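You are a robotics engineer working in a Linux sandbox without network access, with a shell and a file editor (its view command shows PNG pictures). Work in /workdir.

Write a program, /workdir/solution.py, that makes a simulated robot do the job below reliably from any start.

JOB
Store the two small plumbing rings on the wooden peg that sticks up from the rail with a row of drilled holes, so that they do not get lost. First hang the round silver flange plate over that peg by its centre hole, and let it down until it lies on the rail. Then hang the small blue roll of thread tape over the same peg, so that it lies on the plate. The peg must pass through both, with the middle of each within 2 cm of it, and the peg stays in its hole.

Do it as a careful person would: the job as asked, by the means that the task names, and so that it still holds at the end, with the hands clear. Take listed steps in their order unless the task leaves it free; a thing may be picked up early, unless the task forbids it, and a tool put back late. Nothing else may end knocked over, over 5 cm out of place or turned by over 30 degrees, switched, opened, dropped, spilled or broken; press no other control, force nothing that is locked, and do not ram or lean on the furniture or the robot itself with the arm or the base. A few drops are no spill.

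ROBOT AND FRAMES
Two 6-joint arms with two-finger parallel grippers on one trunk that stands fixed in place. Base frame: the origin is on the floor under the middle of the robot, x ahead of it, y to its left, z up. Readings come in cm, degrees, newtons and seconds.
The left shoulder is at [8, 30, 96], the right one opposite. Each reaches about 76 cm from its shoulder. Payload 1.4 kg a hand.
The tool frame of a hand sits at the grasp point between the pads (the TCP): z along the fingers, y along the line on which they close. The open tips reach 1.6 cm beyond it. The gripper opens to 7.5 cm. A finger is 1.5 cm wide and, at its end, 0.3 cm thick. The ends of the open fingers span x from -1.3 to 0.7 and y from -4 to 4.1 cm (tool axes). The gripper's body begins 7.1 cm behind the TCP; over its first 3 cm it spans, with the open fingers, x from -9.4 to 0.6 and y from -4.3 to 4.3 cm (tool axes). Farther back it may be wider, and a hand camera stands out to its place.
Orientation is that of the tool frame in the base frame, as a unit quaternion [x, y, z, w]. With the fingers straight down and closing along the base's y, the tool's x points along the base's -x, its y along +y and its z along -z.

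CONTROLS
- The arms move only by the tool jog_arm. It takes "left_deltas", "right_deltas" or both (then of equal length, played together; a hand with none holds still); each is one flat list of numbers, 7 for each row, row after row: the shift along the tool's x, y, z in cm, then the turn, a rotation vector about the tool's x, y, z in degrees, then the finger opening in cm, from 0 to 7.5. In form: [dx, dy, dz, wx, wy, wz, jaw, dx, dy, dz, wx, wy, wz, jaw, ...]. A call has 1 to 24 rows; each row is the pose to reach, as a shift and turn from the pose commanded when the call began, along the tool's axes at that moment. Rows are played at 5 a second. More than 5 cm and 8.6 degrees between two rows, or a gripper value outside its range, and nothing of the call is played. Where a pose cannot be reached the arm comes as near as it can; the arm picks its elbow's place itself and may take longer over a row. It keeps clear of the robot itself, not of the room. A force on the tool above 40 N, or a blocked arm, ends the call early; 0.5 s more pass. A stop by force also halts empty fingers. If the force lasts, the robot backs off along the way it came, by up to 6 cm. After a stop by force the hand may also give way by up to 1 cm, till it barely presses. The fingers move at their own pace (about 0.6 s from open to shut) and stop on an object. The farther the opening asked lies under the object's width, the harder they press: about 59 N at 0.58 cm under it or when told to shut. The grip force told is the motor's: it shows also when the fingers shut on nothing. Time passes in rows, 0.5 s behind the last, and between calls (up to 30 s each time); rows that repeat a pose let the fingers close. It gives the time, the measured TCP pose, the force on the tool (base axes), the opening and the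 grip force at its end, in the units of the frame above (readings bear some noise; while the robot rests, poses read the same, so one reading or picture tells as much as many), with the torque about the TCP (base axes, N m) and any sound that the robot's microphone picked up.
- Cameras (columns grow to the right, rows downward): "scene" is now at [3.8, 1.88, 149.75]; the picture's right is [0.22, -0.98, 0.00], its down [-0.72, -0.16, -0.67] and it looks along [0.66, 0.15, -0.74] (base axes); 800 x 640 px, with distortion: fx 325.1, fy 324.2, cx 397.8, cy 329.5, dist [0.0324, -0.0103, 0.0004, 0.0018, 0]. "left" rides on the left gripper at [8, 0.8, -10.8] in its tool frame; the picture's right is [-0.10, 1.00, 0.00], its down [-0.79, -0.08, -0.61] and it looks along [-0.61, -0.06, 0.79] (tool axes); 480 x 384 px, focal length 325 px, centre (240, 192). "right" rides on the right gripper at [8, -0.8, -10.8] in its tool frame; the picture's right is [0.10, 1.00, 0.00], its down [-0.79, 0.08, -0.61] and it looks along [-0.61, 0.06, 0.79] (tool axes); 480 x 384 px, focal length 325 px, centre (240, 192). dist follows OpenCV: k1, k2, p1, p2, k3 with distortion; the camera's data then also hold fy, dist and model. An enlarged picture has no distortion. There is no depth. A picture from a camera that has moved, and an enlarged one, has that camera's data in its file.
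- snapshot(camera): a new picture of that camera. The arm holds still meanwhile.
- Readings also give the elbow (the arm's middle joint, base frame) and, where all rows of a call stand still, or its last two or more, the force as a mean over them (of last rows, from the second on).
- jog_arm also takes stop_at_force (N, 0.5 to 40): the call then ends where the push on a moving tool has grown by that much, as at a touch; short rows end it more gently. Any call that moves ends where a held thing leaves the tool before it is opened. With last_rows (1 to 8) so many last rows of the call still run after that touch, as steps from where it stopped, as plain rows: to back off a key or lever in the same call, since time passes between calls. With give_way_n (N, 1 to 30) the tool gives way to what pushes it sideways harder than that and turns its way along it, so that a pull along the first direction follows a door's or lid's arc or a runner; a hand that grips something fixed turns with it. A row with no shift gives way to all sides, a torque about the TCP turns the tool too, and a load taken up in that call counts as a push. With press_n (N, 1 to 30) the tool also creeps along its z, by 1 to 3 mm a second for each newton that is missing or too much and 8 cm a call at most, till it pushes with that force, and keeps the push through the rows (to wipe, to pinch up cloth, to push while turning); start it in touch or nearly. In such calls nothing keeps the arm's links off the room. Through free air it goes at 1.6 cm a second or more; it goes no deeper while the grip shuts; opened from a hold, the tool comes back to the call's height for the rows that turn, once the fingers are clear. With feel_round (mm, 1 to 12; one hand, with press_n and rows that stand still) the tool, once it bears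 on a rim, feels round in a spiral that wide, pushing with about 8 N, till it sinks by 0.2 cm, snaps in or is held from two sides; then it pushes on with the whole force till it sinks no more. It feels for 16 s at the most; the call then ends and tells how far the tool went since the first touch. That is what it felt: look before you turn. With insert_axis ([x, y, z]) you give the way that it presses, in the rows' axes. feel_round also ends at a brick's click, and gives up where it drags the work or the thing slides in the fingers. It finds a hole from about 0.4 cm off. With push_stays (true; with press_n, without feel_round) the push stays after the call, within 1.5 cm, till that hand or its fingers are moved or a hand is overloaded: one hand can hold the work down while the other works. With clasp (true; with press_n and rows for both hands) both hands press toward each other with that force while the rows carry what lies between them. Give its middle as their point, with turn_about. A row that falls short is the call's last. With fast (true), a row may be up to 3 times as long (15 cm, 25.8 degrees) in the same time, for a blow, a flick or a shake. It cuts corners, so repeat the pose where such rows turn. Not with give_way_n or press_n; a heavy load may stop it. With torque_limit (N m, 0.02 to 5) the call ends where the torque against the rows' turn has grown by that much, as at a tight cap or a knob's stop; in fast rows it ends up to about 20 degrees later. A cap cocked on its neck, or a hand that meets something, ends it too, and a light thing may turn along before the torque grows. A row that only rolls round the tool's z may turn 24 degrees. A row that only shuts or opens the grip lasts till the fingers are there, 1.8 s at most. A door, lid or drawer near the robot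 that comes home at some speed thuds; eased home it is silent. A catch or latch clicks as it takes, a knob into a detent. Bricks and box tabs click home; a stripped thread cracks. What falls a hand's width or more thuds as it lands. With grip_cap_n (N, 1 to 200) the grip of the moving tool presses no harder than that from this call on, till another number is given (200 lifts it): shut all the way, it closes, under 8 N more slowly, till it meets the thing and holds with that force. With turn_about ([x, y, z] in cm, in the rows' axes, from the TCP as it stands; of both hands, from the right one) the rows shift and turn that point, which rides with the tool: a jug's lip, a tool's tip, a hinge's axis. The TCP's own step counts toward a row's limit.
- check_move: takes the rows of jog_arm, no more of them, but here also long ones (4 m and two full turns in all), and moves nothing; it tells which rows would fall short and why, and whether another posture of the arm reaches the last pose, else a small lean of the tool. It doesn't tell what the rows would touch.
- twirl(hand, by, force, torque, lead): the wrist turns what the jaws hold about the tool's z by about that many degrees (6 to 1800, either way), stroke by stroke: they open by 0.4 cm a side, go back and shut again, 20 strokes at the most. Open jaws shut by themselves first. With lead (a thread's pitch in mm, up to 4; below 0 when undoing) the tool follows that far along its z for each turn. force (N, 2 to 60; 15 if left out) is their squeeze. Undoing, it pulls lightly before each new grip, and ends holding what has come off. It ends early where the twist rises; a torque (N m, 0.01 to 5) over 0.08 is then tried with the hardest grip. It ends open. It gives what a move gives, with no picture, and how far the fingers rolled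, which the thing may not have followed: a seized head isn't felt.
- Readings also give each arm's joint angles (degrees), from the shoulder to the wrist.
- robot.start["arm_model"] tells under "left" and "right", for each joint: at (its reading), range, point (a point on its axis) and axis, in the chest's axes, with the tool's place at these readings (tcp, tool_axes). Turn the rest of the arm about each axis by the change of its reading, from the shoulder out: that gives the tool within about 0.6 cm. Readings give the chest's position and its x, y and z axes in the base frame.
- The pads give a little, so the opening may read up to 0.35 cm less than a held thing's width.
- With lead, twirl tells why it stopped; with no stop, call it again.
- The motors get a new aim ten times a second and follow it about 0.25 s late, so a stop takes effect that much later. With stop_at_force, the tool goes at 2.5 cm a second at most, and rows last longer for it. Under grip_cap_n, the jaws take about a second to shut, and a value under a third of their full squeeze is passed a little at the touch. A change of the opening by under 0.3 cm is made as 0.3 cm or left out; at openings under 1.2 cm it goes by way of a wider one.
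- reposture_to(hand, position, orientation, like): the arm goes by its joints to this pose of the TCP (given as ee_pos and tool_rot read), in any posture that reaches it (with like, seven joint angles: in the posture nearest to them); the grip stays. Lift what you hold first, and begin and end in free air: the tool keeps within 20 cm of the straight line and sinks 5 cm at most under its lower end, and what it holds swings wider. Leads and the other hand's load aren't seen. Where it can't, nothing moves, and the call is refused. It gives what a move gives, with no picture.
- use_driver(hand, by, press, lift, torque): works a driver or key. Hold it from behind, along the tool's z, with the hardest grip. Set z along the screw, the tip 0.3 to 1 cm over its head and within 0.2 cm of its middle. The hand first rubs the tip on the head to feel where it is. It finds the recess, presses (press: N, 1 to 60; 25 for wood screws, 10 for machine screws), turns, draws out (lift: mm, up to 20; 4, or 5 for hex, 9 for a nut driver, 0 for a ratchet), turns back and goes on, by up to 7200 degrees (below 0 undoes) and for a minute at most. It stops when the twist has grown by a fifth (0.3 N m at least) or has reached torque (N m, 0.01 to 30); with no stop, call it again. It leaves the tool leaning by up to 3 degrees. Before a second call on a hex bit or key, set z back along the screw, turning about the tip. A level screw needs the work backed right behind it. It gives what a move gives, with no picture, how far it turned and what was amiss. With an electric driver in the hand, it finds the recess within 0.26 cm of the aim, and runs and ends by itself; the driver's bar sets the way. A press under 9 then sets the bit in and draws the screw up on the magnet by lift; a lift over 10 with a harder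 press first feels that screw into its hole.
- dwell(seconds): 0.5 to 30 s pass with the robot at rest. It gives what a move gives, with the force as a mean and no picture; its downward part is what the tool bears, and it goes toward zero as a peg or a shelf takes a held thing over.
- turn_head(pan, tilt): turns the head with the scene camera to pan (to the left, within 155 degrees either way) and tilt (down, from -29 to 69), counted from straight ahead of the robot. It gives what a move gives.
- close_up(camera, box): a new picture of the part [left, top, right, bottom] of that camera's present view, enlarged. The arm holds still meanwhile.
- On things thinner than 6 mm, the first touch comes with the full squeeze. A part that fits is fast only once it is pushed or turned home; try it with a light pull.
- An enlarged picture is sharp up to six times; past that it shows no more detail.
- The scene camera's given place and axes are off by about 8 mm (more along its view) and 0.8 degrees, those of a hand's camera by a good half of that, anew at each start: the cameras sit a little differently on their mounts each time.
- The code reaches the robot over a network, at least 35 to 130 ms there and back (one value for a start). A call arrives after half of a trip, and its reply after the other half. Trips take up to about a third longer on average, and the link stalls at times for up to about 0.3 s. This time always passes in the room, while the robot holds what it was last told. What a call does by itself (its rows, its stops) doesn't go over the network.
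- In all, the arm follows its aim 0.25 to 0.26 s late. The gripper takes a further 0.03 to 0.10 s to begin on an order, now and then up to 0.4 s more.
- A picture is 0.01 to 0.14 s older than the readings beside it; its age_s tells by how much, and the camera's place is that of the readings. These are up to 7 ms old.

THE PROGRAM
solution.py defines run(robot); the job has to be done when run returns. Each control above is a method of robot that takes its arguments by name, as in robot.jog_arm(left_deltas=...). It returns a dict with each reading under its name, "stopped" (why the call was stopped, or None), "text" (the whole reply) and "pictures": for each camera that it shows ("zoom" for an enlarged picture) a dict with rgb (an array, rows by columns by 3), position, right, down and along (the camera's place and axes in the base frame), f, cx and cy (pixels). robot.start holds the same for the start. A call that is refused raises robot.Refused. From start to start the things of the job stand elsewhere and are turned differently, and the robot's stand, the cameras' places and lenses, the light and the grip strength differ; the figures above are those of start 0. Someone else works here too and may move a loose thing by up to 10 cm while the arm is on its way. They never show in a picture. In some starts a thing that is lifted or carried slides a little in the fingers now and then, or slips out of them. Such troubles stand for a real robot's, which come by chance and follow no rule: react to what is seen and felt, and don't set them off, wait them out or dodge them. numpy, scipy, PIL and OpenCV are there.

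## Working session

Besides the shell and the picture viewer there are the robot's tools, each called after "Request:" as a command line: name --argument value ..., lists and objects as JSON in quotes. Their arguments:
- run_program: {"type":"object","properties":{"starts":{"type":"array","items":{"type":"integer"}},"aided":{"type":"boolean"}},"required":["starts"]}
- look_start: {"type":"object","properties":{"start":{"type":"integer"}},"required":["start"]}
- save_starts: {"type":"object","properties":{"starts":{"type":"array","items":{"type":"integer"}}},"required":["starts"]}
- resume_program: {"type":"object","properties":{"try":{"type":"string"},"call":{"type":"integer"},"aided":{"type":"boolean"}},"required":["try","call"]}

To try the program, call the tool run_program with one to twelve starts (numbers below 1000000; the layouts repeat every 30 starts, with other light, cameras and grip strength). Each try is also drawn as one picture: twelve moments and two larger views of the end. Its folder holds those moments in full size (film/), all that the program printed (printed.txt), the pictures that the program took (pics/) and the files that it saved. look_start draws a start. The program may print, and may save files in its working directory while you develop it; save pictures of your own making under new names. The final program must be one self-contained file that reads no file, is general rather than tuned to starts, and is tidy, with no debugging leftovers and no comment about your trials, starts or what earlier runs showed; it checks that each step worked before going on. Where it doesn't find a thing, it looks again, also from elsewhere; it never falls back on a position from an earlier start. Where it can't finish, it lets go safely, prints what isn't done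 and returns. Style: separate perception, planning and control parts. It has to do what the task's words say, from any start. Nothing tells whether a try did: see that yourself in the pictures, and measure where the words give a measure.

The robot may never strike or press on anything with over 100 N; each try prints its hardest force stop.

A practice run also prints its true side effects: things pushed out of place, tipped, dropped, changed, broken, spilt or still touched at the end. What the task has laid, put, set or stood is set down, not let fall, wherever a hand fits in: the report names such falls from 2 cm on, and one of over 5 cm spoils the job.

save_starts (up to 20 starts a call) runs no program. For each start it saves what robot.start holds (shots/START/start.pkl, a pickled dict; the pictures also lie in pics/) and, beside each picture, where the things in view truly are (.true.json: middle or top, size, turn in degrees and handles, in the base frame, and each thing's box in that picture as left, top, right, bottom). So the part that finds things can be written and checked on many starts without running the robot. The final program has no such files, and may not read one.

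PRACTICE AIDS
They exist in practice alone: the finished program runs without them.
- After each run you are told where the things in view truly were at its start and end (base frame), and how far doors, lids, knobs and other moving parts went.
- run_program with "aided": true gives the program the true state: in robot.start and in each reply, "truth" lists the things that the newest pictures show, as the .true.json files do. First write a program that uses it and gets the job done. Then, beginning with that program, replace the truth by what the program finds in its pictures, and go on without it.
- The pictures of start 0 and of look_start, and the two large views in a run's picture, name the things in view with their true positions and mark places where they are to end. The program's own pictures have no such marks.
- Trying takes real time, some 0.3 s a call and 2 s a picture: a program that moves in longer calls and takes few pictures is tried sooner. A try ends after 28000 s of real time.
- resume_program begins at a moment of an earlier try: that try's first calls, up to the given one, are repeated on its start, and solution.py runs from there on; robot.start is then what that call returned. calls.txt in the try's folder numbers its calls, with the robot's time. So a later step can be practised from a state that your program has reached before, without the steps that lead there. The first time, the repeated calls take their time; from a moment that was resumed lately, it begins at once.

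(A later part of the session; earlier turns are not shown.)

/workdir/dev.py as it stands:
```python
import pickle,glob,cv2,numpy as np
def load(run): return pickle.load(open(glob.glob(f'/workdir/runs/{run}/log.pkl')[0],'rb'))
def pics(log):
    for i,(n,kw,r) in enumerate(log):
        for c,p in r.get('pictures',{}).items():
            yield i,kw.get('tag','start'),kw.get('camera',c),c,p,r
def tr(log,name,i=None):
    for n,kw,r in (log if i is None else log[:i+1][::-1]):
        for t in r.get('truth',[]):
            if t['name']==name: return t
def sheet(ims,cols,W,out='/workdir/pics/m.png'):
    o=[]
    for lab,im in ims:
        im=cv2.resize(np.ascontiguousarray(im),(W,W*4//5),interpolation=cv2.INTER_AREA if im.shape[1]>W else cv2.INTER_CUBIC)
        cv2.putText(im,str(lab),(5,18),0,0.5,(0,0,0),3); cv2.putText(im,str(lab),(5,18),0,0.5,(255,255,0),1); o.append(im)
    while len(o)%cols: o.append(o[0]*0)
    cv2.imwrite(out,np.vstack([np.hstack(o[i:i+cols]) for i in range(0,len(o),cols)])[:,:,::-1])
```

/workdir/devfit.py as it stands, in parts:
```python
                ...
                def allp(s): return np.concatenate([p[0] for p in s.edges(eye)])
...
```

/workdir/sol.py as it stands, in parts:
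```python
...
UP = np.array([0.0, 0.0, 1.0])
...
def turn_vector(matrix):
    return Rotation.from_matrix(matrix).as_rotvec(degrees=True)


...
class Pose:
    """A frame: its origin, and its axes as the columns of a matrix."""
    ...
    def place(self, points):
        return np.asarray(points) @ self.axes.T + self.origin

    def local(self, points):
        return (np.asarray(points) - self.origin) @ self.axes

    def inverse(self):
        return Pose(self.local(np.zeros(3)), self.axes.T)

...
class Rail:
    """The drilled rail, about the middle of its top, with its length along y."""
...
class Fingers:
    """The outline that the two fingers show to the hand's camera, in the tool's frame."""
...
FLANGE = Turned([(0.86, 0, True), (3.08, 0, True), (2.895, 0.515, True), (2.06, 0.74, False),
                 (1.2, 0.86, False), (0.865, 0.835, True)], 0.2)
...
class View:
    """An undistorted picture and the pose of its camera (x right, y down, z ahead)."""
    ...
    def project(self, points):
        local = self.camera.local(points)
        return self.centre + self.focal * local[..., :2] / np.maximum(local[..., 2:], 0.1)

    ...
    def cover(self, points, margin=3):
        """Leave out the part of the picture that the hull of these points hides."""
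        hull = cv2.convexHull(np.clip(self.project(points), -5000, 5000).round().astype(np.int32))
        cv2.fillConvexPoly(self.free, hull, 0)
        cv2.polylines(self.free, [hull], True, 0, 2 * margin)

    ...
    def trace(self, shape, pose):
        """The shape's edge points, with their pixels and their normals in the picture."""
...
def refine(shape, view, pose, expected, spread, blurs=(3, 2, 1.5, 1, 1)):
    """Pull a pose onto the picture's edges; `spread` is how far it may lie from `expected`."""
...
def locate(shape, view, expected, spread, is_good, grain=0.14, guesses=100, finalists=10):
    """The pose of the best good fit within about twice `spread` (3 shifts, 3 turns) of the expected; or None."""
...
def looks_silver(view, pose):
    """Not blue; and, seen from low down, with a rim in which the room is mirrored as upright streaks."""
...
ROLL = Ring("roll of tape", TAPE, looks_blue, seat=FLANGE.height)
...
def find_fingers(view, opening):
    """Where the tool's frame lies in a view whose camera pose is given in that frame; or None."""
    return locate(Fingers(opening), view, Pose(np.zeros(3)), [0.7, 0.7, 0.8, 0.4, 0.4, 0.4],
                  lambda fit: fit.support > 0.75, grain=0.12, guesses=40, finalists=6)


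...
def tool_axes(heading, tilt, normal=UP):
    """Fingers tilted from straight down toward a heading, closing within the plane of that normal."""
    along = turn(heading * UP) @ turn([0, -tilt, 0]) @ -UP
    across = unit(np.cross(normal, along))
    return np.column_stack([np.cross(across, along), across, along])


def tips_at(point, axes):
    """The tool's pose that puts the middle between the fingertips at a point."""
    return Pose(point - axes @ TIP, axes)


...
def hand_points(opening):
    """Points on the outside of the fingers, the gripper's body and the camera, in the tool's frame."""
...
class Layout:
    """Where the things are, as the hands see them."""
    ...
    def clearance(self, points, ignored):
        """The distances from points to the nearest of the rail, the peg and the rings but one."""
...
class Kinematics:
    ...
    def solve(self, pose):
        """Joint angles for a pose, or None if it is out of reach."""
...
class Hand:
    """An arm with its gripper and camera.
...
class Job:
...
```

Request:
run_program --starts '[0,45]' --aided true

```text
start 0: the program ran to its end; ended at 415 s after 284 calls; force stops 0; side effects: none; picture: runs/028_start0/film.png
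truly, at the start (base frame, cm): pipe flange middle [55.0, 5.0, 90.5], turned 0.0 degrees; fitter's bench top top [93.0, 5.0, 90.0], turned 90.0 degrees; thread tape middle [64.5, 5.8, 90.7], turned -92.0 degrees; sanding disc middle [55.5, 32.0, 90.1], turned 0.0 degrees; cabinet knob middle [57.3, -32.0, 91.7], turned 65.0 degrees; shelf pin middle [55.0, -20.0, 90.8], turned 178.0 degrees; hardware tray middle [61.0, -25.0, 91.5], turned 90.0 degrees; cabinet knob middle [61.8, -32.4, 91.7], turned 93.0 degrees; cup hinge middle [62.4, -25.4, 91.1], turned -171.0 degrees; wood glue bottle middle [58.0, 47.0, 98.4], turned 60.0 degrees; shelf pin middle [59.3, -12.4, 90.8], turned -163.0 degrees; cabinet knob middle [65.8, -32.3, 91.7], turned 95.0 degrees; joining peg middle [65.0, 23.5, 93.7], turned 0.0 degrees; cup hinge middle [62.5, -17.3, 91.1], turned -177.0 degrees; dowelled rail middle [65.0, 21.0, 91.7], turned 90.0 degrees; shelf pin middle [63.3, -12.5, 90.8], turned -171.0 degrees
truly, at the end (base frame, cm): pipe flange middle [64.7, 24.4, 93.8], turned -67.0 degrees; fitter's bench top top [93.0, 5.0, 90.0], turned 90.0 degrees; thread tape middle [65.1, 24.2, 95.0], turned -75.0 degrees; sanding disc middle [55.5, 32.0, 90.1], turned 0.0 degrees; cabinet knob middle [57.3, -32.0, 91.7], turned 65.0 degrees; shelf pin middle [55.0, -20.0, 90.8], turned 178.0 degrees; hardware tray middle [61.0, -25.0, 91.5], turned 90.0 degrees; cabinet knob middle [61.8, -32.4, 91.7], turned 93.0 degrees; wood glue bottle middle [58.0, 47.0, 98.4], turned 60.0 degrees; cup hinge middle [62.4, -25.4, 91.1], turned -171.0 degrees; joining peg middle [64.9, 24.3, 93.7], turned 8.0 degrees; dowelled rail middle [64.9, 21.8, 91.7], turned 89.0 degrees; shelf pin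 middle [59.3, -12.4, 90.8], turned -163.0 degrees; cabinet knob middle [65.8, -32.3, 91.7], turned 95.0 degrees; cup hinge middle [62.5, -17.3, 91.1], turned -177.0 degrees; shelf pin middle [63.3, -12.5, 90.8], turned -171.0 degrees
truly, parts that move: hinge stile screw slides from 0 (shut) to 14 (open) mm: 0 at the start, 0 to 0 on the way, 0 at the end

start 45: the program ran to its end; ended at 142 s after 77 calls; force stops 0; side effects: flange tipped; flange on the floor; flange was dropped, not set down; picture: runs/028_start45/film.png
truly, at the start (base frame, cm): pipe flange middle [60.0, -5.0, 90.5], turned 0.0 degrees; fitter's bench top top [98.0, -5.0, 90.0], turned 90.0 degrees; thread tape middle [56.1, 10.2, 90.7], turned 42.0 degrees; shelf pin middle [60.0, -30.0, 90.8], turned 178.0 degrees; sanding disc middle [60.5, 22.0, 90.1], turned 0.0 degrees; wood glue bottle middle [63.0, 37.0, 98.4], turned 60.0 degrees; shelf pin middle [64.3, -22.4, 90.8], turned -163.0 degrees; hardware tray middle [66.0, -35.0, 91.5], turned 90.0 degrees; cup hinge middle [67.5, -27.3, 91.1], turned -177.0 degrees; cup hinge middle [67.4, -35.4, 91.1], turned -171.0 degrees; shelf pin middle [68.3, -22.5, 90.8], turned -171.0 degrees; sanding disc middle [63.0, 51.0, 90.1], turned 0.0 degrees; shelf pin middle [71.7, -22.4, 90.8], turned -165.0 degrees; joining peg middle [70.0, 13.5, 93.7], turned 0.0 degrees; dowelled rail middle [70.0, 11.0, 91.7], turned 90.0 degrees; cabinet knob middle [71.2, -46.8, 91.7], turned 110.0 degrees
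truly, at the end (base frame, cm): pipe flange middle [55.1, 42.3, 0.5], turned 90.0 degrees; fitter's bench top top [98.0, -5.0, 90.0], turned 90.0 degrees; thread tape middle [56.1, 10.2, 90.7], turned 42.0 degrees; shelf pin middle [60.0, -30.0, 90.8], turned 178.0 degrees; wood glue bottle middle [63.0, 37.0, 98.4], turned 60.0 degrees; sanding disc middle [60.5, 22.0, 90.1], turned 0.0 degrees; shelf pin middle [64.3, -22.4, 90.8], turned -163.0 degrees; hardware tray middle [66.0, -35.0, 91.5], turned 90.0 degrees; cup hinge middle [67.5, -27.3, 91.1], turned -177.0 degrees; cup hinge middle [67.4, -35.4, 91.1], turned -171.0 degrees; shelf pin middle [68.3, -22.5, 90.8], turned -171.0 degrees; sanding disc middle [63.0, 51.0, 90.1], turned 0.0 degrees; joining peg middle [70.0, 13.5, 93.7], turned 0.0 degrees; shelf pin middle [71.7, -22.4, 90.8], turned -165.0 degrees; dowelled rail middle [70.0, 11.0, 91.7], turned 90.0 degrees; cabinet knob middle [71.2, -46.8, 91.7], turned 110.0 degrees
truly, parts that move: hinge stile screw slides from 0 (shut) to 14 (open) mm: 0 at the start, 0 to 0 on the way, 0 at the end
```

```bash
cd /workdir; cat runs/028_start0/dbg.txt | cut -c1-200; echo; cat runs/028_start45/dbg.txt | cut -c1-200
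```

```text
survey [(array([55.6,  5.1, 89.7]), 0, np.float64(7.8)), (array([64.8,  5.9, 90.2]), 0, np.float64(16.9))] [55.0, 5.0, 90.5] [64.5, 5.8, 90.7]
 down flan 7 [-0.06 -0.22  0.99] l t33 tr[36. -0.] op0.08 0.1N el67
 hook [ 0.09 -0.02  0.48]
  tow [-3.72 -0.03] [-0.3  -0.07  0.42] [37.  1.] ([52.6, 5.1, 90.5], 0)
   inset 5.21 true 5.2 head 2.5
  tow [-3.4  -0.15] [-0.3  -0.03  0.41] [37.  1.] ([49.3, 5.0, 90.5], 0)
   inset 1.79 true 1.9 head 3.0
  tow [-0.6  -0.03] [-0.28 -0.09  0.4 ] [33. -2.] ([48.7, 5.0, 90.5], 7)
   inset 1.24 true 1.3 head 3.5
  tow [-0.39 -0.02] [-0.34 -0.13  0.36] [30. -4.] ([48.3, 4.9, 90.5], 9)
   inset 0.88 true 0.9 head 2.5
   inset 0.88 true 0.9 head 3.0
  pinch [-3.49 -0.28  1.28] [-4.0, 3.1, -0.5]
  pinch [-2.62 -0.09 -0.48] [-0.1, -0.3, 2.7]
  pinch [-2.67  0.09 -0.95] [-0.7, -0.4, 1.5]
  pinch [-1.53  0.16 -1.64] [-2.3, 0.9, 1.6]
  pinch [-1.53  0.16 -1.64] [-5.0, 2.7, -0.6]
  pinch [-1.54  0.17 -1.64] [-6.4, 3.4, -1.7]
  pinch [-1.55  0.16 -1.62] [-5.6, 0.6, -1.5]
pinched [-1.47  0.02 -1.66] l t81 tr[42.  1.] op5.93 16.8N el84 [52.6, 5.3, 94.3]1 [64.5, 5.8, 90.7]
  both [-7.57  0.58  4.81] true [-7.8   0.9   4.77] 1 lean 1 l t86 tr[42.  0.] op5.93 15.9N el87
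SETBACK the flange plate is not to be seen between the fingers l t90 tr[42.  0.] op5.93 16.5N el57 [64.6, 23.8, 99.2]1 [64.5, 5.8, 90.7]
put [52.9  7.9 90.1] l t104 tr[40.  1.] op7.49 0.1N el94 [52.8, 8.2, 90.5] [64.5, 5.8, 90.7]
survey [(array([53.3,  8.3, 89.8]), 0, np.float64(5.7)), (array([64.8,  5.9, 90.2]), 0, np.float64(17.1))] [52.8, 8.2, 90.5] [64.5, 5.8, 90.7]
 down flan 4 [ 0.24 -0.04  1.52] l t134 tr[36.  0.] op0.08 0.1N el80
 hook [-0.13 -0.01  0.27]
  tow [-1.96  0.  ] [-0.24 -0.02  0.3 ] [38.  1.] ([52.9, 7.8, 90.5], 0)
  tow [-1.34  0.08] [-0.25 -0.01  0.31] [37.  1.] ([51.9, 7.7, 90.5], 0)
   inset 4.54 true 4.5 head 2.5
  tow [-2.74 -0.12] [-0.28 -0.03  0.32] [35. -0.] ([48.8, 7.5, 90.5], 1)
   inset 1.32 true 1.4 head 3.0
  tow [-0.47 -0.02] [-0.28 -0.05  0.31] [34. -1.] ([48.3, 7.5, 90.5], 2)
   inset 0.90 true 0.9 head 2.5
   inset 0.83 true 0.8 head 3.0
  pinch [-3.08 -0.44  1.64] [-0.8, 0.0, 0.4]
  pinch [-2.65  0.06 -0.89] [-1.4, 1.2, 0.4]
  pinch [-1.47  0.24 -1.41] [-4.1, 2.2, -0.2]
pinched [-1.37 -0.05 -1.47] l t174 tr[43.  0.] op6.01 16.9N el89 [52.6, 7.8, 94.2]1 [64.5, 5.8, 90.7]
  both [-7.63  0.5   4.43] true [-7.8   1.    4.87] 1 lean 11 l t178 tr[42. -0.] op6.01 17.5N el86
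  both [-0.04  0.2   5.42] true [-0.4   0.5   5.97] 1 lean 10 l t183 tr[43. -0.] op6.01 17.1N el55
  both [0.38 0.61 4.86] true [-0.3   0.5   5.47] 0 lean 10 l t185 tr[42.  0.] op6.01 17.0N el55
  both [-0.01 -0.31  3.  ] true [-0.7   0.    3.37] 2 lean 7 l t188 tr[40.  0.] op6.01 17.3N el59
  both [-0.01 -0.33  4.29] true [-0.6   0.    4.47] 1 lean 3 l t190 tr[42.  0.] op6.01 16.7N el59
  both [-0.02 -0.12  4.31] true [-0.6   0.2   4.47] 1 lean 3 l t192 tr[42.  0.] op6.01 17.0N el59
  both [0.14 0.09 3.72] true [-0.5   0.4   3.87] 1 lean 2 l t194 tr[42.  0.] op6.01 17.1N el61
  both [-0.25  0.31  2.79] true [-0.5   0.4   2.77] 1 lean 0 l t197 tr[42.  0.] op6.01 16.9N el64
  both [-0.06  0.28  2.8 ] true [-0.3   0.3   2.77] 2 lean 1 l t199 tr[43.  0.] op6.01 16.8N el65
SETBACK the flange plate is not to be seen between the fingers l t201 tr[43. -0.] op6.01 17.3N el63 [65.0, 23.6, 96.6]2 [64.5, 5.8, 90.7]
put [53.7  7.5 90.3] l t216 tr[42.  0.] op7.49 0.0N el94 [53.6, 7.9, 90.5] [64.5, 5.8, 90.7]
survey [(array([54.1,  8. , 89.8]), 0, np.float64(6.4)), (array([64.8,  5.9, 90.1]), 0, np.float64(17.1))] [53.6, 7.9, 90.5] [64.5, 5.8, 90.7]
 down flan 4 [ 0.   -0.15  1.45] l t246 tr[36.  0.] op0.0 0.1N el77
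 hook [ 0.04 -0.15  0.5 ]
  tow [-2.64  0.  ] [-0.3  -0.07  0.32] [38.  1.] ([52.9, 7.5, 90.5], 0)
  tow [-1.35  0.19] [-0.34 -0.07  0.33] [37.  0.] ([51.7, 7.6, 90.5], 0)
   inset 4.38 true 4.3 head 2.5
  tow [-2.58 -0.11] [-0.26 -0.07  0.3 ] [36. -0.] ([49.1, 7.5, 90.5], 0)
   inset 1.62 true 1.7 head 3.0
  tow [-0.6  -0.03] [-0.27 -0.07  0.29] [35. -1.] ([48.5, 7.4, 90.5], 2)
   inset 1.09 true 1.1 head 2.5
  tow [-0.24 -0.01] [-0.29 -0.08  0.29] [34. -1.] ([48.2, 7.4, 90.5], 3)
   inset 0.80 true 0.8 head 2.5
   inset 0.65 true 0.7 head 3.0
  pinch [-2.88 -0.38  1.7 ] [-0.5, 0.9, 1.5]
  pinch [-2.46 -0.02 -0.93] [0.2, -0.3, 2.3]
  pinch [-1.27  0.37 -1.51] [-4.8, 1.4, 0.5]
  pinch [-1.29  0.38 -1.51] [-7.2, 4.1, -0.2]
  pinch [-1.27  0.36 -1.51] [-4.0, 1.9, 1.0]
  pinch [-1.27  0.37 -1.5 ] [-3.8, 1.5, 2.7]
pinched [-1.28  0.01 -1.55] l t293 tr[42.  1.] op5.98 17.7N el89 [52.3, 7.9, 94.2]1 [64.5, 5.8, 90.7]
  both [-7.74  0.58  5.06] true [-7.8   0.9   4.97] 1 lean 0 l t297 tr[42.  1.] op5.98 17.2N el86
  both [-1.07  0.62  5.9 ] true [-0.2   0.3   5.47] 1 lean 6 l t301 tr[42.  1.] op5.98 17.1N el56
  both [0.12 0.44 4.05] true [0.7  0.2  3.87] 1 lean 1 l t304 tr[42.  1.] op5.98 18.0N el53
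  both [ 0.83 -0.14  4.18] true [ 0.8  -0.2   4.17] 0 lean 0 l t306 tr[42.  1.] op5.98 17.8N el52
  both [-0.01 -0.21  3.16] true [-0.1  -0.2   3.17] 1 lean 2 l t309 tr[40.  1.] op5.98 17.5N el56
  both [ 0.15 -0.25  4.2 ] true [ 0.   -0.2   4.17] 0 lean 0 l t311 tr[42.  1.] op5.98 17.7N el57
  both [-0.17 -0.18  3.28] true [-0.3  -0.1   3.27] 0 lean 0 l t313 tr[42.  1.] op5.98 18.1N el61
  both [ 0.05 -0.13  2.76] true [ 0.   -0.1   2.77] 1 lean 1 l t315 tr[43.  1.] op5.98 18.1N el63
  both [0.11 0.06 2.37] true [0.   0.1  2.37] 1 lean 1 l t317 tr[43.  1.] op5.98 17.1N el64
  both [0.07 0.03 1.7 ] true [-0.1   0.1   1.77] 1 lean 1 l t319 tr[43.  1.] op5.98 18.0N el65
inspect [('flan', array([ 0.13,  0.15, -0.11]))]
 down roll 10 [ 0.49 -0.33  1.37] l t349 tr[46. -0.] op6.89 0.0N el44
SETBACK the fingers do not get to the roll of tape l t349 tr[46. -0.] op6.89 0.0N el44 [64.7, 23.8, 93.8] [64.5, 5.8, 90.7]
inspect [('flan', array([ 0.02,  0.09, -0.07]))]
survey [(array([65.3, 24.5, 93.4]), 0, np.float64(17.5)), (array([64.7,  5.9, 90.3]), 0, np.float64(17.0))] [64.7, 24.4, 93.9] [64.5, 5.8, 90.7]
 down roll 8 [ 0.14 -0.01  1.02] l t380 tr[44. -0.] op6.86 0.2N el44
  both [-7.45  0.47  4.46] true [-7.5   0.8   4.35] 1 lean 2 l t391 tr[43. -0.] op5.25 16.0N el79
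  both [-0.1   0.24  5.45] true [-0.1   0.3   5.35] 1 lean 1 l t394 tr[45. -0.] op5.25 16.2N el47
  both [-0.01  0.28  4.76] true [0.   0.3  4.75] 0 lean 0 l t396 tr[44.  0.] op5.25 15.8N el47
  both [0.03 0.21 4.44] true [0.   0.2  4.35] 0 lean 0 l t398 tr[44.  0.] op5.25 15.8N el47
  both [ 0.01 -0.02  4.4 ] true [0.   0.   4.35] 0 lean 0 l t400 tr[44.  0.] op5.25 16.4N el47
  both [-0.07 -0.1   1.69] true [-0.1  -0.1   1.65] 2 lean 2 l t402 tr[43.  0.] op5.25 16.2N el53
  both [ 0.2  -0.13  0.94] true [ 0.2  -0.1   0.95] 1 lean 0 l t404 tr[45.  0.] op5.25 15.8N el59
inspect [('roll', array([ 0.32, -0.1 ,  0.88])), ('flan', array([ 0.13,  0.14, -0.11]))]
END l t415 tr[25.  0.] op6.84 0.0N el92 [64.7, 24.4, 93.8] [65.1, 24.2, 95.0]2

survey [(array([60.1, -5.2, 90. ]), 0, np.float64(7.9)), (array([56.1, 10.1, 90.4]), 0, np.float64(3.6))] [60.0, -5.0, 90.5] [56.1, 10.2, 90.7]
 down flan 4 [-0.09  0.05  0.25] l t30 tr[45.  0.] op0.0 3.9N el37
 hook [-0.06  0.05  0.22]
  tow [-4.2   2.07] [-0.52 -0.07  0.56] [38. -0.] ([56.9, -3.3, 90.5], 0)
   inset 4.52 true 4.5 head 0.0
  tow [-2.72 -0.  ] [-0.36 -0.08  0.42] [37.  0.] ([54.3, -3.2, 90.5], 0)
   inset 1.83 true 1.9 head 0.5
  tow [-0.6  -0.01] [-0.54 -0.21  0.02] [37. -0.] ([53.3, -3.2, 90.6], 23)
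   inset 1.49 true 0.9 head 0.5
  tow [-0.6  -0.01] [-0.55 -0.21  0.02] [37. -0.] ([53.0, -3.2, 90.5], 23)
   inset 0.83 true 0.6 head 0.5
SETBACK the bench's edge is not where it was l t56 tr[42.  1.] op0.45 0.1N el62 [49.9, -3.1, 93.5]36 [56.1, 10.2, 90.7]
survey [(array([56. , 10. , 90.5]), 0, np.float64(3.7))] [62.6, 15.4, 98.4]42 [56.1, 10.2, 90.7]
SETBACK the flange plate is not to be seen l t73 tr[46. -1.] op0.49 0.0N el63 [62.6, 15.4, 98.4]42 [56.1, 10.2, 90.7]
survey [(array([56.1, 10. , 90.4]), 0, np.float64(3.5))] [55.1, 42.3, 0.5]180 [56.1, 10.2, 90.7]
SETBACK the flange plate is not to be seen l t90 tr[47. -0.] op7.49 0.0N el65 [55.1, 42.3, 0.5]180 [56.1, 10.2, 90.7]
survey [(array([56.1, 10. , 90.4]), 0, np.float64(3.6))] [55.1, 42.3, 0.5]180 [56.1, 10.2, 90.7]
SETBACK the flange plate is not to be seen l t105 tr[47. -0.] op7.49 0.0N el64 [55.1, 42.3, 0.5]180 [56.1, 10.2, 90.7]
survey [(array([56.1, 10. , 90.4]), 0, np.float64(3.7))] [55.1, 42.3, 0.5]180 [56.1, 10.2, 90.7]
SETBACK the flange plate is not to be seen l t121 tr[48. -0.] op7.49 0.0N el64 [55.1, 42.3, 0.5]180 [56.1, 10.2, 90.7]
survey [(array([56.1, 10. , 90.4]), 0, np.float64(3.6))] [55.1, 42.3, 0.5]180 [56.1, 10.2, 90.7]
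SETBACK the flange plate is not to be seen l t136 tr[48. -0.] op7.49 0.0N el66 [55.1, 42.3, 0.5]180 [56.1, 10.2, 90.7]
END l t142 tr[25. -0.] op7.49 0.1N el93 [55.1, 42.3, 0.5]180 [56.1, 10.2, 90.7]
```

```bash
cd /workdir; cat > t23.py <<'EOF'
from dev import *
import sys
log=load(sys.argv[1]); ts=[float(x) for x in sys.argv[2].split(',')]
ims=[];t=0;allp=[]
for i,(n,kw,r) in enumerate(log):
    t=r.get('time',t)
    if n in('snapshot','close_up'):
        for c,p in r['pictures'].items(): allp.append((t,i,kw.get('tag'),p))
for T in ts:
    t,i,tag,p=min(allp,key=lambda a:abs(a[0]-T)); ims.append((f'{t:.0f} {i} {tag}',p['rgb']))
sheet(ims,int(sys.argv[3]) if len(sys.argv)>3 else 3,int(sys.argv[4]) if len(sys.argv)>4 else 480)
EOF
python t23.py 028_start0 81,90,178,183,201,301,315,345,349
```

```text
(no output)
```

View /workdir/pics/m.png

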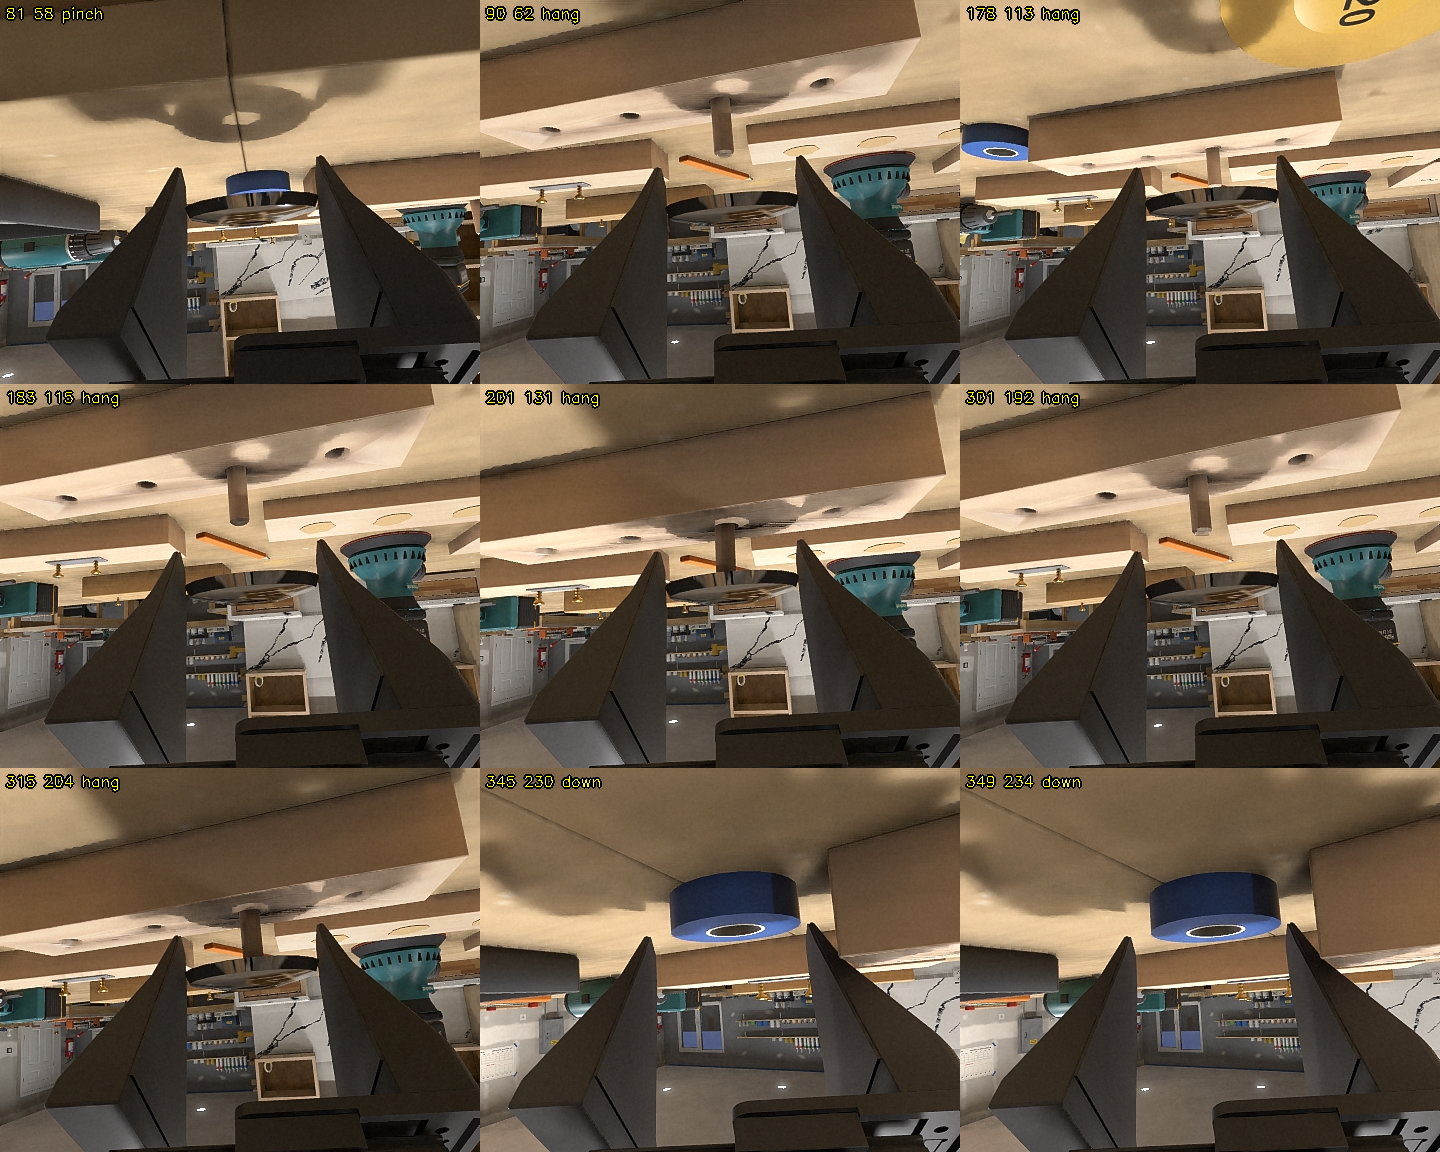

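```bash
cd /workdir; cat > t24.py <<'EOF'
from dev import *
import sys,sol
from sol import *
np.set_printoptions(precision=2,suppress=True,linewidth=200)
log=load(sys.argv[1])
start=log[0][2]
class R: pass
r=R(); r.start=start; H=Hand(r,'left'); op=7.5; mount=None; prev=None; ims=[]
for i,(n,kw,rep) in enumerate(log):
    if 'left_opening' in rep: H.reply=rep; op=rep['left_opening']; t=rep['time']
    if n=='snapshot' and kw['camera']=='left':
        p=rep['pictures']['left']
        if mount is None:
            mount=find_fingers(View(p,H.mount),op).inverse()@H.mount; continue
        if 5.5<op<6.2 and kw['tag'] in('hang','pinch'):
            v=View(p,mount)
            for o in Fingers(op).outlines: v.cover(o,1)
            if kw['tag']=='pinch':
                ax=tool_axes(0,43); g=tips_at(np.array([-1.4,0,-1.5]),ax).inverse()
                prev=locate(FLANGE,v,g,[.3,.3,.3,2,2,2],lambda f:True); print('--')
            T=tips_at(np.zeros(3),tool_axes(0,43)); out=[]
            for sp in([.1,.03,.1,.7,.7,.7],[.3,.03,.3,2,2,2]):
                f=refine(FLANGE,v,prev,prev,sp,(2,1.5,1,1)); w=T@f.pose
                out.append(f"{w.origin} p{turn_vector(w.axes)[:2].round(1)} s{f.support:.2f} n{f.points} {int(looks_silver(v,f.pose))}")
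            print(i,round(t),*out,sep=' | ')
            im=cv2.resize(p['rgb'],None,fx=3,fy=3,interpolation=cv2.INTER_CUBIC)
            for q in v.trace(FLANGE,f.pose)[1]: cv2.circle(im,tuple(((q+.5)*3).astype(int)),1,(0,255,0),-1)
            c=(v.project(prev.origin)*3).astype(int); ims.append((i,im[c[1]-200:c[1]+200,c[0]-250:c[0]+250]))
sheet(ims[::max(1,len(ims)//6)][:6],3,500)
EOF
python t24.py 028_start0
```

```text
--
58 | 81 | [1.34 0.05 1.69] p[-0.5 -1.5] s0.73 n174 1 | [1.35 0.05 1.69] p[-0.5 -1.6] s0.72 n173 1
60 | 86 | [1.34 0.04 1.68] p[-0.6 -1.3] s0.67 n173 1 | [1.31 0.04 1.69] p[-0.7 -1.3] s0.68 n171 1
62 | 90 | [1.34 0.03 1.68] p[-0.8 -1.2] s0.72 n173 1 | [1.26 0.03 1.69] p[-0.9 -1.1] s0.72 n172 1
--
111 | 174 | [1.12 0.12 1.52] p[ 0.5 -1.7] s0.66 n172 0 | [1.09 0.13 1.52] p[ 0.5 -1.7] s0.66 n170 0
113 | 178 | [1.13 0.1  1.48] p[ 0.1 -0.7] s0.64 n174 1 | [1.06 0.09 1.44] p[-0.1  0.5] s0.67 n169 0
115 | 183 | [1.16 0.1  1.47] p[-0.  -0.6] s0.66 n174 0 | [1.19 0.12 1.43] p[0.1 0.3] s0.66 n178 0
117 | 185 | [1.15 0.1  1.46] p[-0.  -0.5] s0.65 n172 0 | [1.1  0.1  1.43] p[-0.1  0.6] s0.65 n173 0
119 | 188 | [1.17 0.1  1.48] p[-0.  -0.8] s0.70 n173 1 | [1.14 0.1  1.47] p[-0.2 -0.6] s0.70 n175 1
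121 | 190 | [1.15 0.09 1.46] p[-0.1 -0.4] s0.68 n173 1 | [1.07 0.09 1.45] p[-0.2  0.1] s0.69 n171 1
123 | 192 | [1.15 0.09 1.46] p[-0.1 -0.5] s0.65 n174 1 | [1.09 0.1  1.45] p[-0.2  0.1] s0.65 n171 0
125 | 194 | [1.12 0.1  1.48] p[ 0.1 -0.8] s0.64 n173 0 | [1.08 0.09 1.46] p[-0.1 -0. ] s0.65 n168 0
127 | 197 | [1.14 0.1  1.49] p[ 0.1 -1.1] s0.68 n173 0 | [1.13 0.1  1.48] p[-0.1 -0.8] s0.69 n171 0
129 | 199 | [1.13 0.09 1.46] p[-0.1 -0.5] s0.66 n173 0 | [1.04 0.09 1.45] p[-0.2  0. ] s0.68 n170 0
131 | 201 | [1.13 0.09 1.47] p[-0.2 -0.7] s0.67 n173 0 | [1.09 0.09 1.46] p[-0.2 -0.4] s0.70 n169 0
--
188 | 293 | [1.31 0.03 1.55] p[-1.2 -1.5] s0.72 n175 1 | [1.3  0.03 1.56] p[-1.1 -1.6] s0.72 n175 1
190 | 297 | [1.31 0.02 1.54] p[-1.2 -1.1] s0.69 n175 1 | [1.25 0.02 1.54] p[-1.2 -0.9] s0.70 n173 1
192 | 301 | [1.31 0.01 1.54] p[-1.4 -1.2] s0.72 n176 1 | [1.26 0.02 1.55] p[-1.4 -1. ] s0.73 n173 1
194 | 304 | [1.3  0.03 1.53] p[-1.1 -0.9] s0.69 n173 1 | [1.22 0.03 1.53] p[-1.1 -0.6] s0.70 n172 1
196 | 306 | [1.31 0.02 1.54] p[-1.1 -1.1] s0.69 n174 1 | [1.24 0.03 1.53] p[-1.  -0.8] s0.70 n172 1
198 | 309 | [1.32 0.03 1.54] p[-1.2 -1.2] s0.74 n173 1 | [1.31 0.03 1.54] p[-1.2 -1. ] s0.74 n173 0
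200 | 311 | [1.3  0.02 1.53] p[-1.1 -1. ] s0.68 n174 1 | [1.22 0.03 1.53] p[-1.  -0.7] s0.69 n172 1
202 | 313 | [1.31 0.03 1.55] p[-1.2 -1.2] s0.68 n174 1 | [1.27 0.03 1.54] p[-1.2 -1. ] s0.70 n173 1
204 | 315 | [1.31 0.03 1.55] p[-1.2 -1.2] s0.68 n174 1 | [1.25 0.03 1.54] p[-1.2 -0.9] s0.70 n173 0
206 | 317 | [1.3  0.03 1.55] p[-1.1 -1.3] s0.72 n174 0 | [1.25 0.03 1.56] p[-1.1 -1.2] s0.71 n173 1
208 | 319 | [1.31 0.03 1.54] p[-1. -1.] s0.63 n173 0 | [1.25 0.03 1.51] p[-1.1 -0.1] s0.64 n172 0
```

View /workdir/pics/m.png

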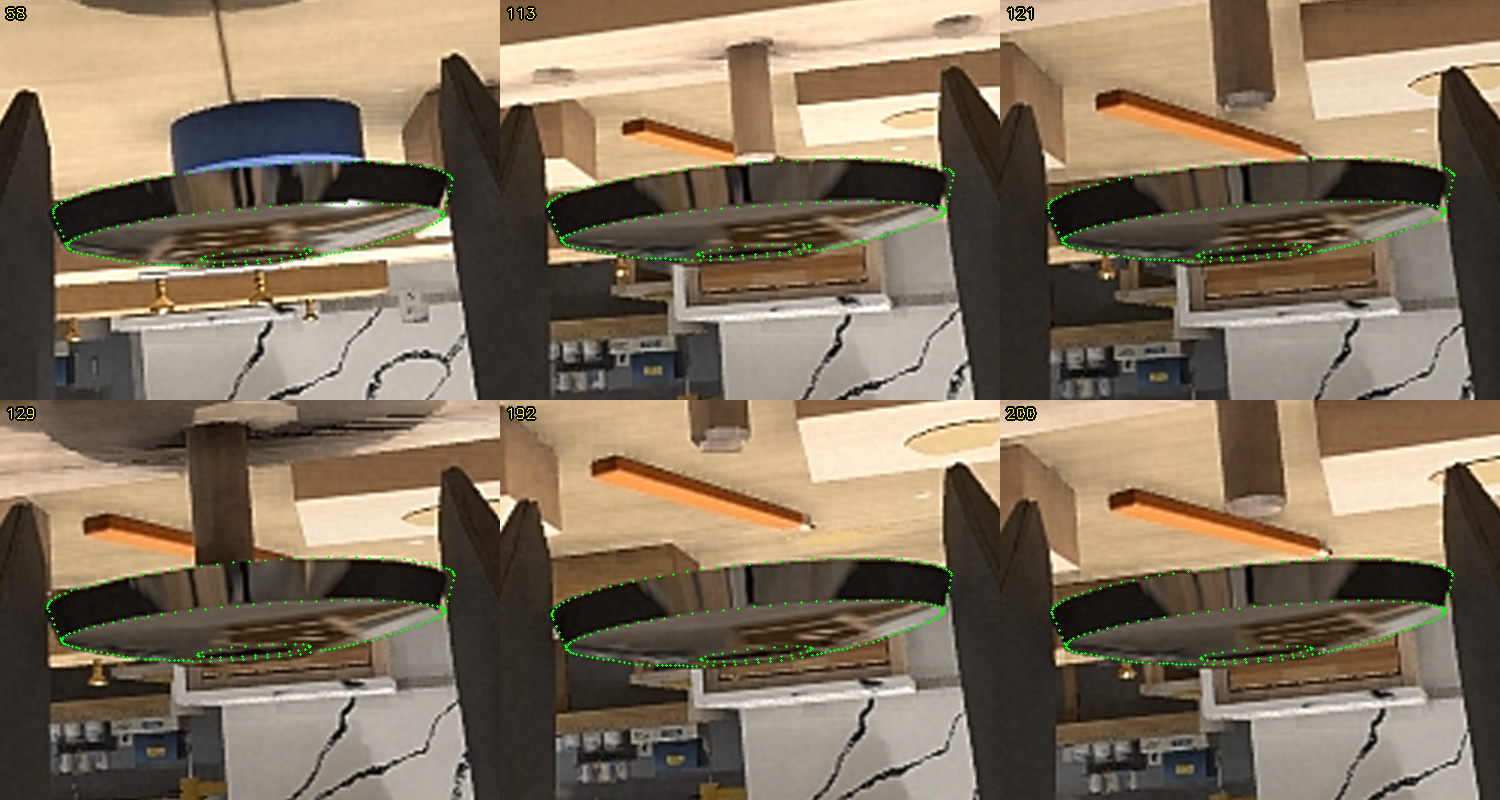

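```bash
cd /workdir; cat t20.py | head -40; cat > t25.py <<'EOF'
import pickle,time,json,sol
from sol import *
np.set_printoptions(precision=1,suppress=True,linewidth=200)
def hp(opening):
    sections=np.array([(1.6,-0.5,0.25),(0.2,-1.8,0.45),(-1.2,-3.0,0.75),(-2.9,-4.5,1.45),(-4.3,-5.5,2.05),(-7.1,-9.4,2.5)])[::-1]
    pts=[]
    for z in np.arange(1.6,-7.2,-.4):
        far,th=(np.interp(z,sections[:,0],sections[:,k]) for k in(1,2))
        pts+=[(x,s*(opening/2+y),z) for x in np.linspace(.55,far,7) for y in(0,th) for s in(-1,1)]
    return np.array(pts)
class R: pass
r=R(); r.start=pickle.load(open('shots/0/start.pkl','rb'))
f=np.array([55,5,90.]); t=np.array([64.5,5.8,90])
j=Job(r); L=j.layout=Layout(Rail(2.5),Pose(f+[10,16,3.4])); L.edge=Pose(f-[7.6,0,0]); L.rings={ROLL:Pose(t)}
for hand in (j.left,j.right):
  for hd in (range(-40,21,10) if hand is j.left else range(10,61,10)):
    o=[]
    for tilt in(38,44,50,56):
        p=tips_at(t+.6*UP,tool_axes(hd,tilt)); a=hand.kinematics.solve(p)
        o.append(f"el{a[2] if a is not None else 0:3.0f} g{L.clearance(p.place(hp(6.9)),ROLL).min():5.2f}/{L.clearance(p.place(hand_points(6.9)),ROLL).min():5.2f}")
    print(hand.name,hd,*o,sep=' | ')
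for st in range(30):
    T={t['name']:t for t in json.load(open(f'shots/{st}/pics/000_scene.true.json'))['things']}
    print(st,np.array(T['thread tape']['centre'][:2])-T['pipe flange']['centre'][:2],end='; ')
EOF
python t25.py
```

```text
from dev import *
from sol import *
res=pickle.load(open('/tmp/a.pkl','rb'))+pickle.load(open('/tmp/b.pkl','rb'))
def streak(view,pose):
    eye=pose.local(view.camera.origin); ang=np.arctan2(eye[1],eye[0])+np.radians(np.linspace(-60,60,41))
    rows=[]
    for r,z in((3.02,.16),(2.95,.36)):
        pts=pose.place(np.column_stack([r*np.cos(ang),r*np.sin(ang),np.full(41,z)]))
        rows.append(np.diff(np.log(view.colours(pts).mean(axis=1)+20))*view.shows(view.project(pts))[1:])
    p=rows[0]*rows[1]
    return np.mean(np.sign(p)*np.sqrt(np.abs(p)))
for r in res:
    v=View(r['pic'],r['cam']); v.free=r['free']; r['s']=streak(v,r['pose']); e=r['pose'].local(v.camera.origin); r['el']=np.degrees(np.arcsin(e[2]/np.linalg.norm(e)))
T=[r for r in res if r['kind']=='true']; F=[r for r in res if r['kind']=='false']
for n,S in(('true',T),('false',F)): print(n,len(S),np.percentile([r['s'] for r in S],[0,2,5,10,25,50,75,95,100]).round(3))
T.sort(key=lambda r:r['s']); F.sort(key=lambda r:-r['s'])
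print([(round(r['s'],3),round(r['support'],2),round(r['el'])) for r in T[:24]]); print([(round(r['s'],3),round(r['support'],2),round(r['el'])) for r in F[:10]])
T=[r for r in T if r['support']>.55]
sheet([(f"{r['kind']} {r['support']:.2f} s{r['s']:.3f} el{r['el']:.0f} e{r['err']:.1f}",r['im'][::-1,::-1]) for r in T[:10]+F[:2]],4,400)
left | -40 | el  0 g-0.31/-0.13 | el 38 g-0.53/-0.27 | el 57 g-0.72/-0.40 | el 70 g-0.85/-0.51
left | -30 | el  0 g-0.31/-0.30 | el 43 g-0.53/-0.41 | el 61 g-0.78/-0.51 | el 73 g-0.90/-0.59
left | -20 | el  0 g-0.33/-0.33 | el 44 g-0.53/-0.40 | el 61 g-0.73/-0.47 | el 74 g-0.80/-0.53
left | -10 | el  0 g-0.31/-0.22 | el 41 g-0.47/-0.26 | el 59 g-0.31/-0.29 | el 72 g-0.48/-0.32
left | 0 | el  0 g 0.01/ 0.02 | el 32 g-0.08/ 0.02 | el 54 g 0.02/ 0.18 | el 67 g 0.02/ 0.20
left | 10 | el  0 g 0.17/ 0.21 | el  0 g 0.22/ 0.26 | el 43 g 0.27/ 0.31 | el 58 g 0.31/ 0.32
left | 20 | el  0 g 0.19/ 0.23 | el  0 g 0.29/ 0.32 | el  0 g 0.39/ 0.42 | el 44 g 0.50/ 0.51
right | 10 | el  0 g 0.17/ 0.21 | el  0 g 0.22/ 0.26 | el  0 g 0.27/ 0.31 | el 30 g 0.31/ 0.32
right | 20 | el  0 g 0.19/ 0.23 | el  0 g 0.29/ 0.32 | el  0 g 0.39/ 0.42 | el 41 g 0.50/ 0.51
right | 30 | el  0 g 0.32/ 0.37 | el  0 g 0.47/ 0.50 | el  0 g 0.62/ 0.64 | el 44 g 0.74/ 0.74
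right | 40 | el  0 g 0.51/ 0.62 | el  0 g 0.73/ 0.79 | el  0 g 0.96/ 0.97 | el 42 g 1.03/ 1.03
right | 50 | el  0 g 0.87/ 0.99 | el  0 g 1.12/ 1.19 | el  0 g 1.35/ 1.35 | el 35 g 1.41/ 1.41
right | 60 | el  0 g 1.29/ 1.45 | el  0 g 1.64/ 1.65 | el  0 g 1.81/ 1.81 | el  0 g 1.89/ 1.89
0 [9.5 0.8]; 1 [-2.8  7.4]; 2 [-2.3 15.9]; 3 [0.9 9.9]; 4 [-4.3 11.8]; 5 [ 1.6 14.8]; 6 [ 0.2 16.2]; 7 [ 1.9 14.3]; 8 [-1.6  8.7]; 9 [-3.8 10.9]; 10 [ 1.7 12. ]; 11 [ 2.4 14.5]; 12 [ 2.1 13.3]; 13 [ 1.3 15.5]; 14 [-2.3 11. ]; 15 [-3.9 15.2]; 16 [ 1.2 12.5]; 17 [ 2.4 12.4]; 18 [-1.3 10.6]; 19 [ 2.3 11.5]; 20 [ 0.8 13.3]; 21 [-1.4 17.1]; 22 [-4.5 15.7]; 23 [-4.4 12.3]; 24 [-3.7 13. ]; 25 [2.4 9. ]; 26 [-0.1 12.9]; 27 [-1.2 15. ]; 28 [-4.3 17. ]; 29 [ 0.8 13.5]; 
```

```bash
cd /workdir; ls /tmp/a.pkl /tmp/b.pkl; cat > t26.py <<'EOF'
from dev import *
from sol import *
res=pickle.load(open('/tmp/a.pkl','rb'))+pickle.load(open('/tmp/b.pkl','rb'))
for r in res:
    e=r['pose'].local(r['cam'].origin); r['el']=np.degrees(np.arcsin(e[2]/np.linalg.norm(e)))
F=sorted([r for r in res if r['kind']=='false'],key=lambda r:-r['support']); T=[r for r in res if r['kind']=='true']
print(len(F),[(round(float(r['support']),2),round(r['el'])) for r in F[:40]])
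print(len(T),np.percentile([r['support'] for r in T],[0,2,5,10,50]).round(2),np.percentile([r['el'] for r in T],[0,5,25,50,75]).round())
print([(round(float(r['support']),2),round(r['el'])) for r in sorted(T,key=lambda r:r['support'])[:20]])
EOF
python t26.py
```

```text
/tmp/a.pkl
/tmp/b.pkl
101 [(0.77, 0), (0.73, 0), (0.73, 0), (0.72, 3), (0.72, 0), (0.71, 0), (0.7, 4), (0.69, 0), (0.69, 1), (0.69, 3), (0.67, 0), (0.67, 0), (0.67, 3), (0.66, 0), (0.66, 2), (0.65, 0), (0.65, 0), (0.64, -1), (0.64, 0), (0.63, -3), (0.63, 0), (0.63, 3), (0.63, 0), (0.63, 0), (0.62, 4), (0.62, 0), (0.62, 2), (0.62, 2), (0.61, 7), (0.61, 9), (0.6, 2), (0.6, 0), (0.6, 3), (0.6, 21), (0.59, 0), (0.58, 3), (0.58, 0), (0.58, 20), (0.58, -5), (0.57, -3)]
91 [0.39 0.49 0.54 0.59 0.72] [ 3.  4. 19. 23. 29.]
[(0.39, 19), (0.47, 4), (0.49, 9), (0.53, 3), (0.54, 3), (0.55, 32), (0.55, 3), (0.56, 5), (0.58, 8), (0.59, 12), (0.6, 3), (0.6, 7), (0.63, 32), (0.63, 31), (0.64, 29), (0.64, 25), (0.65, 37), (0.65, 30), (0.65, 15), (0.65, 21)]
```

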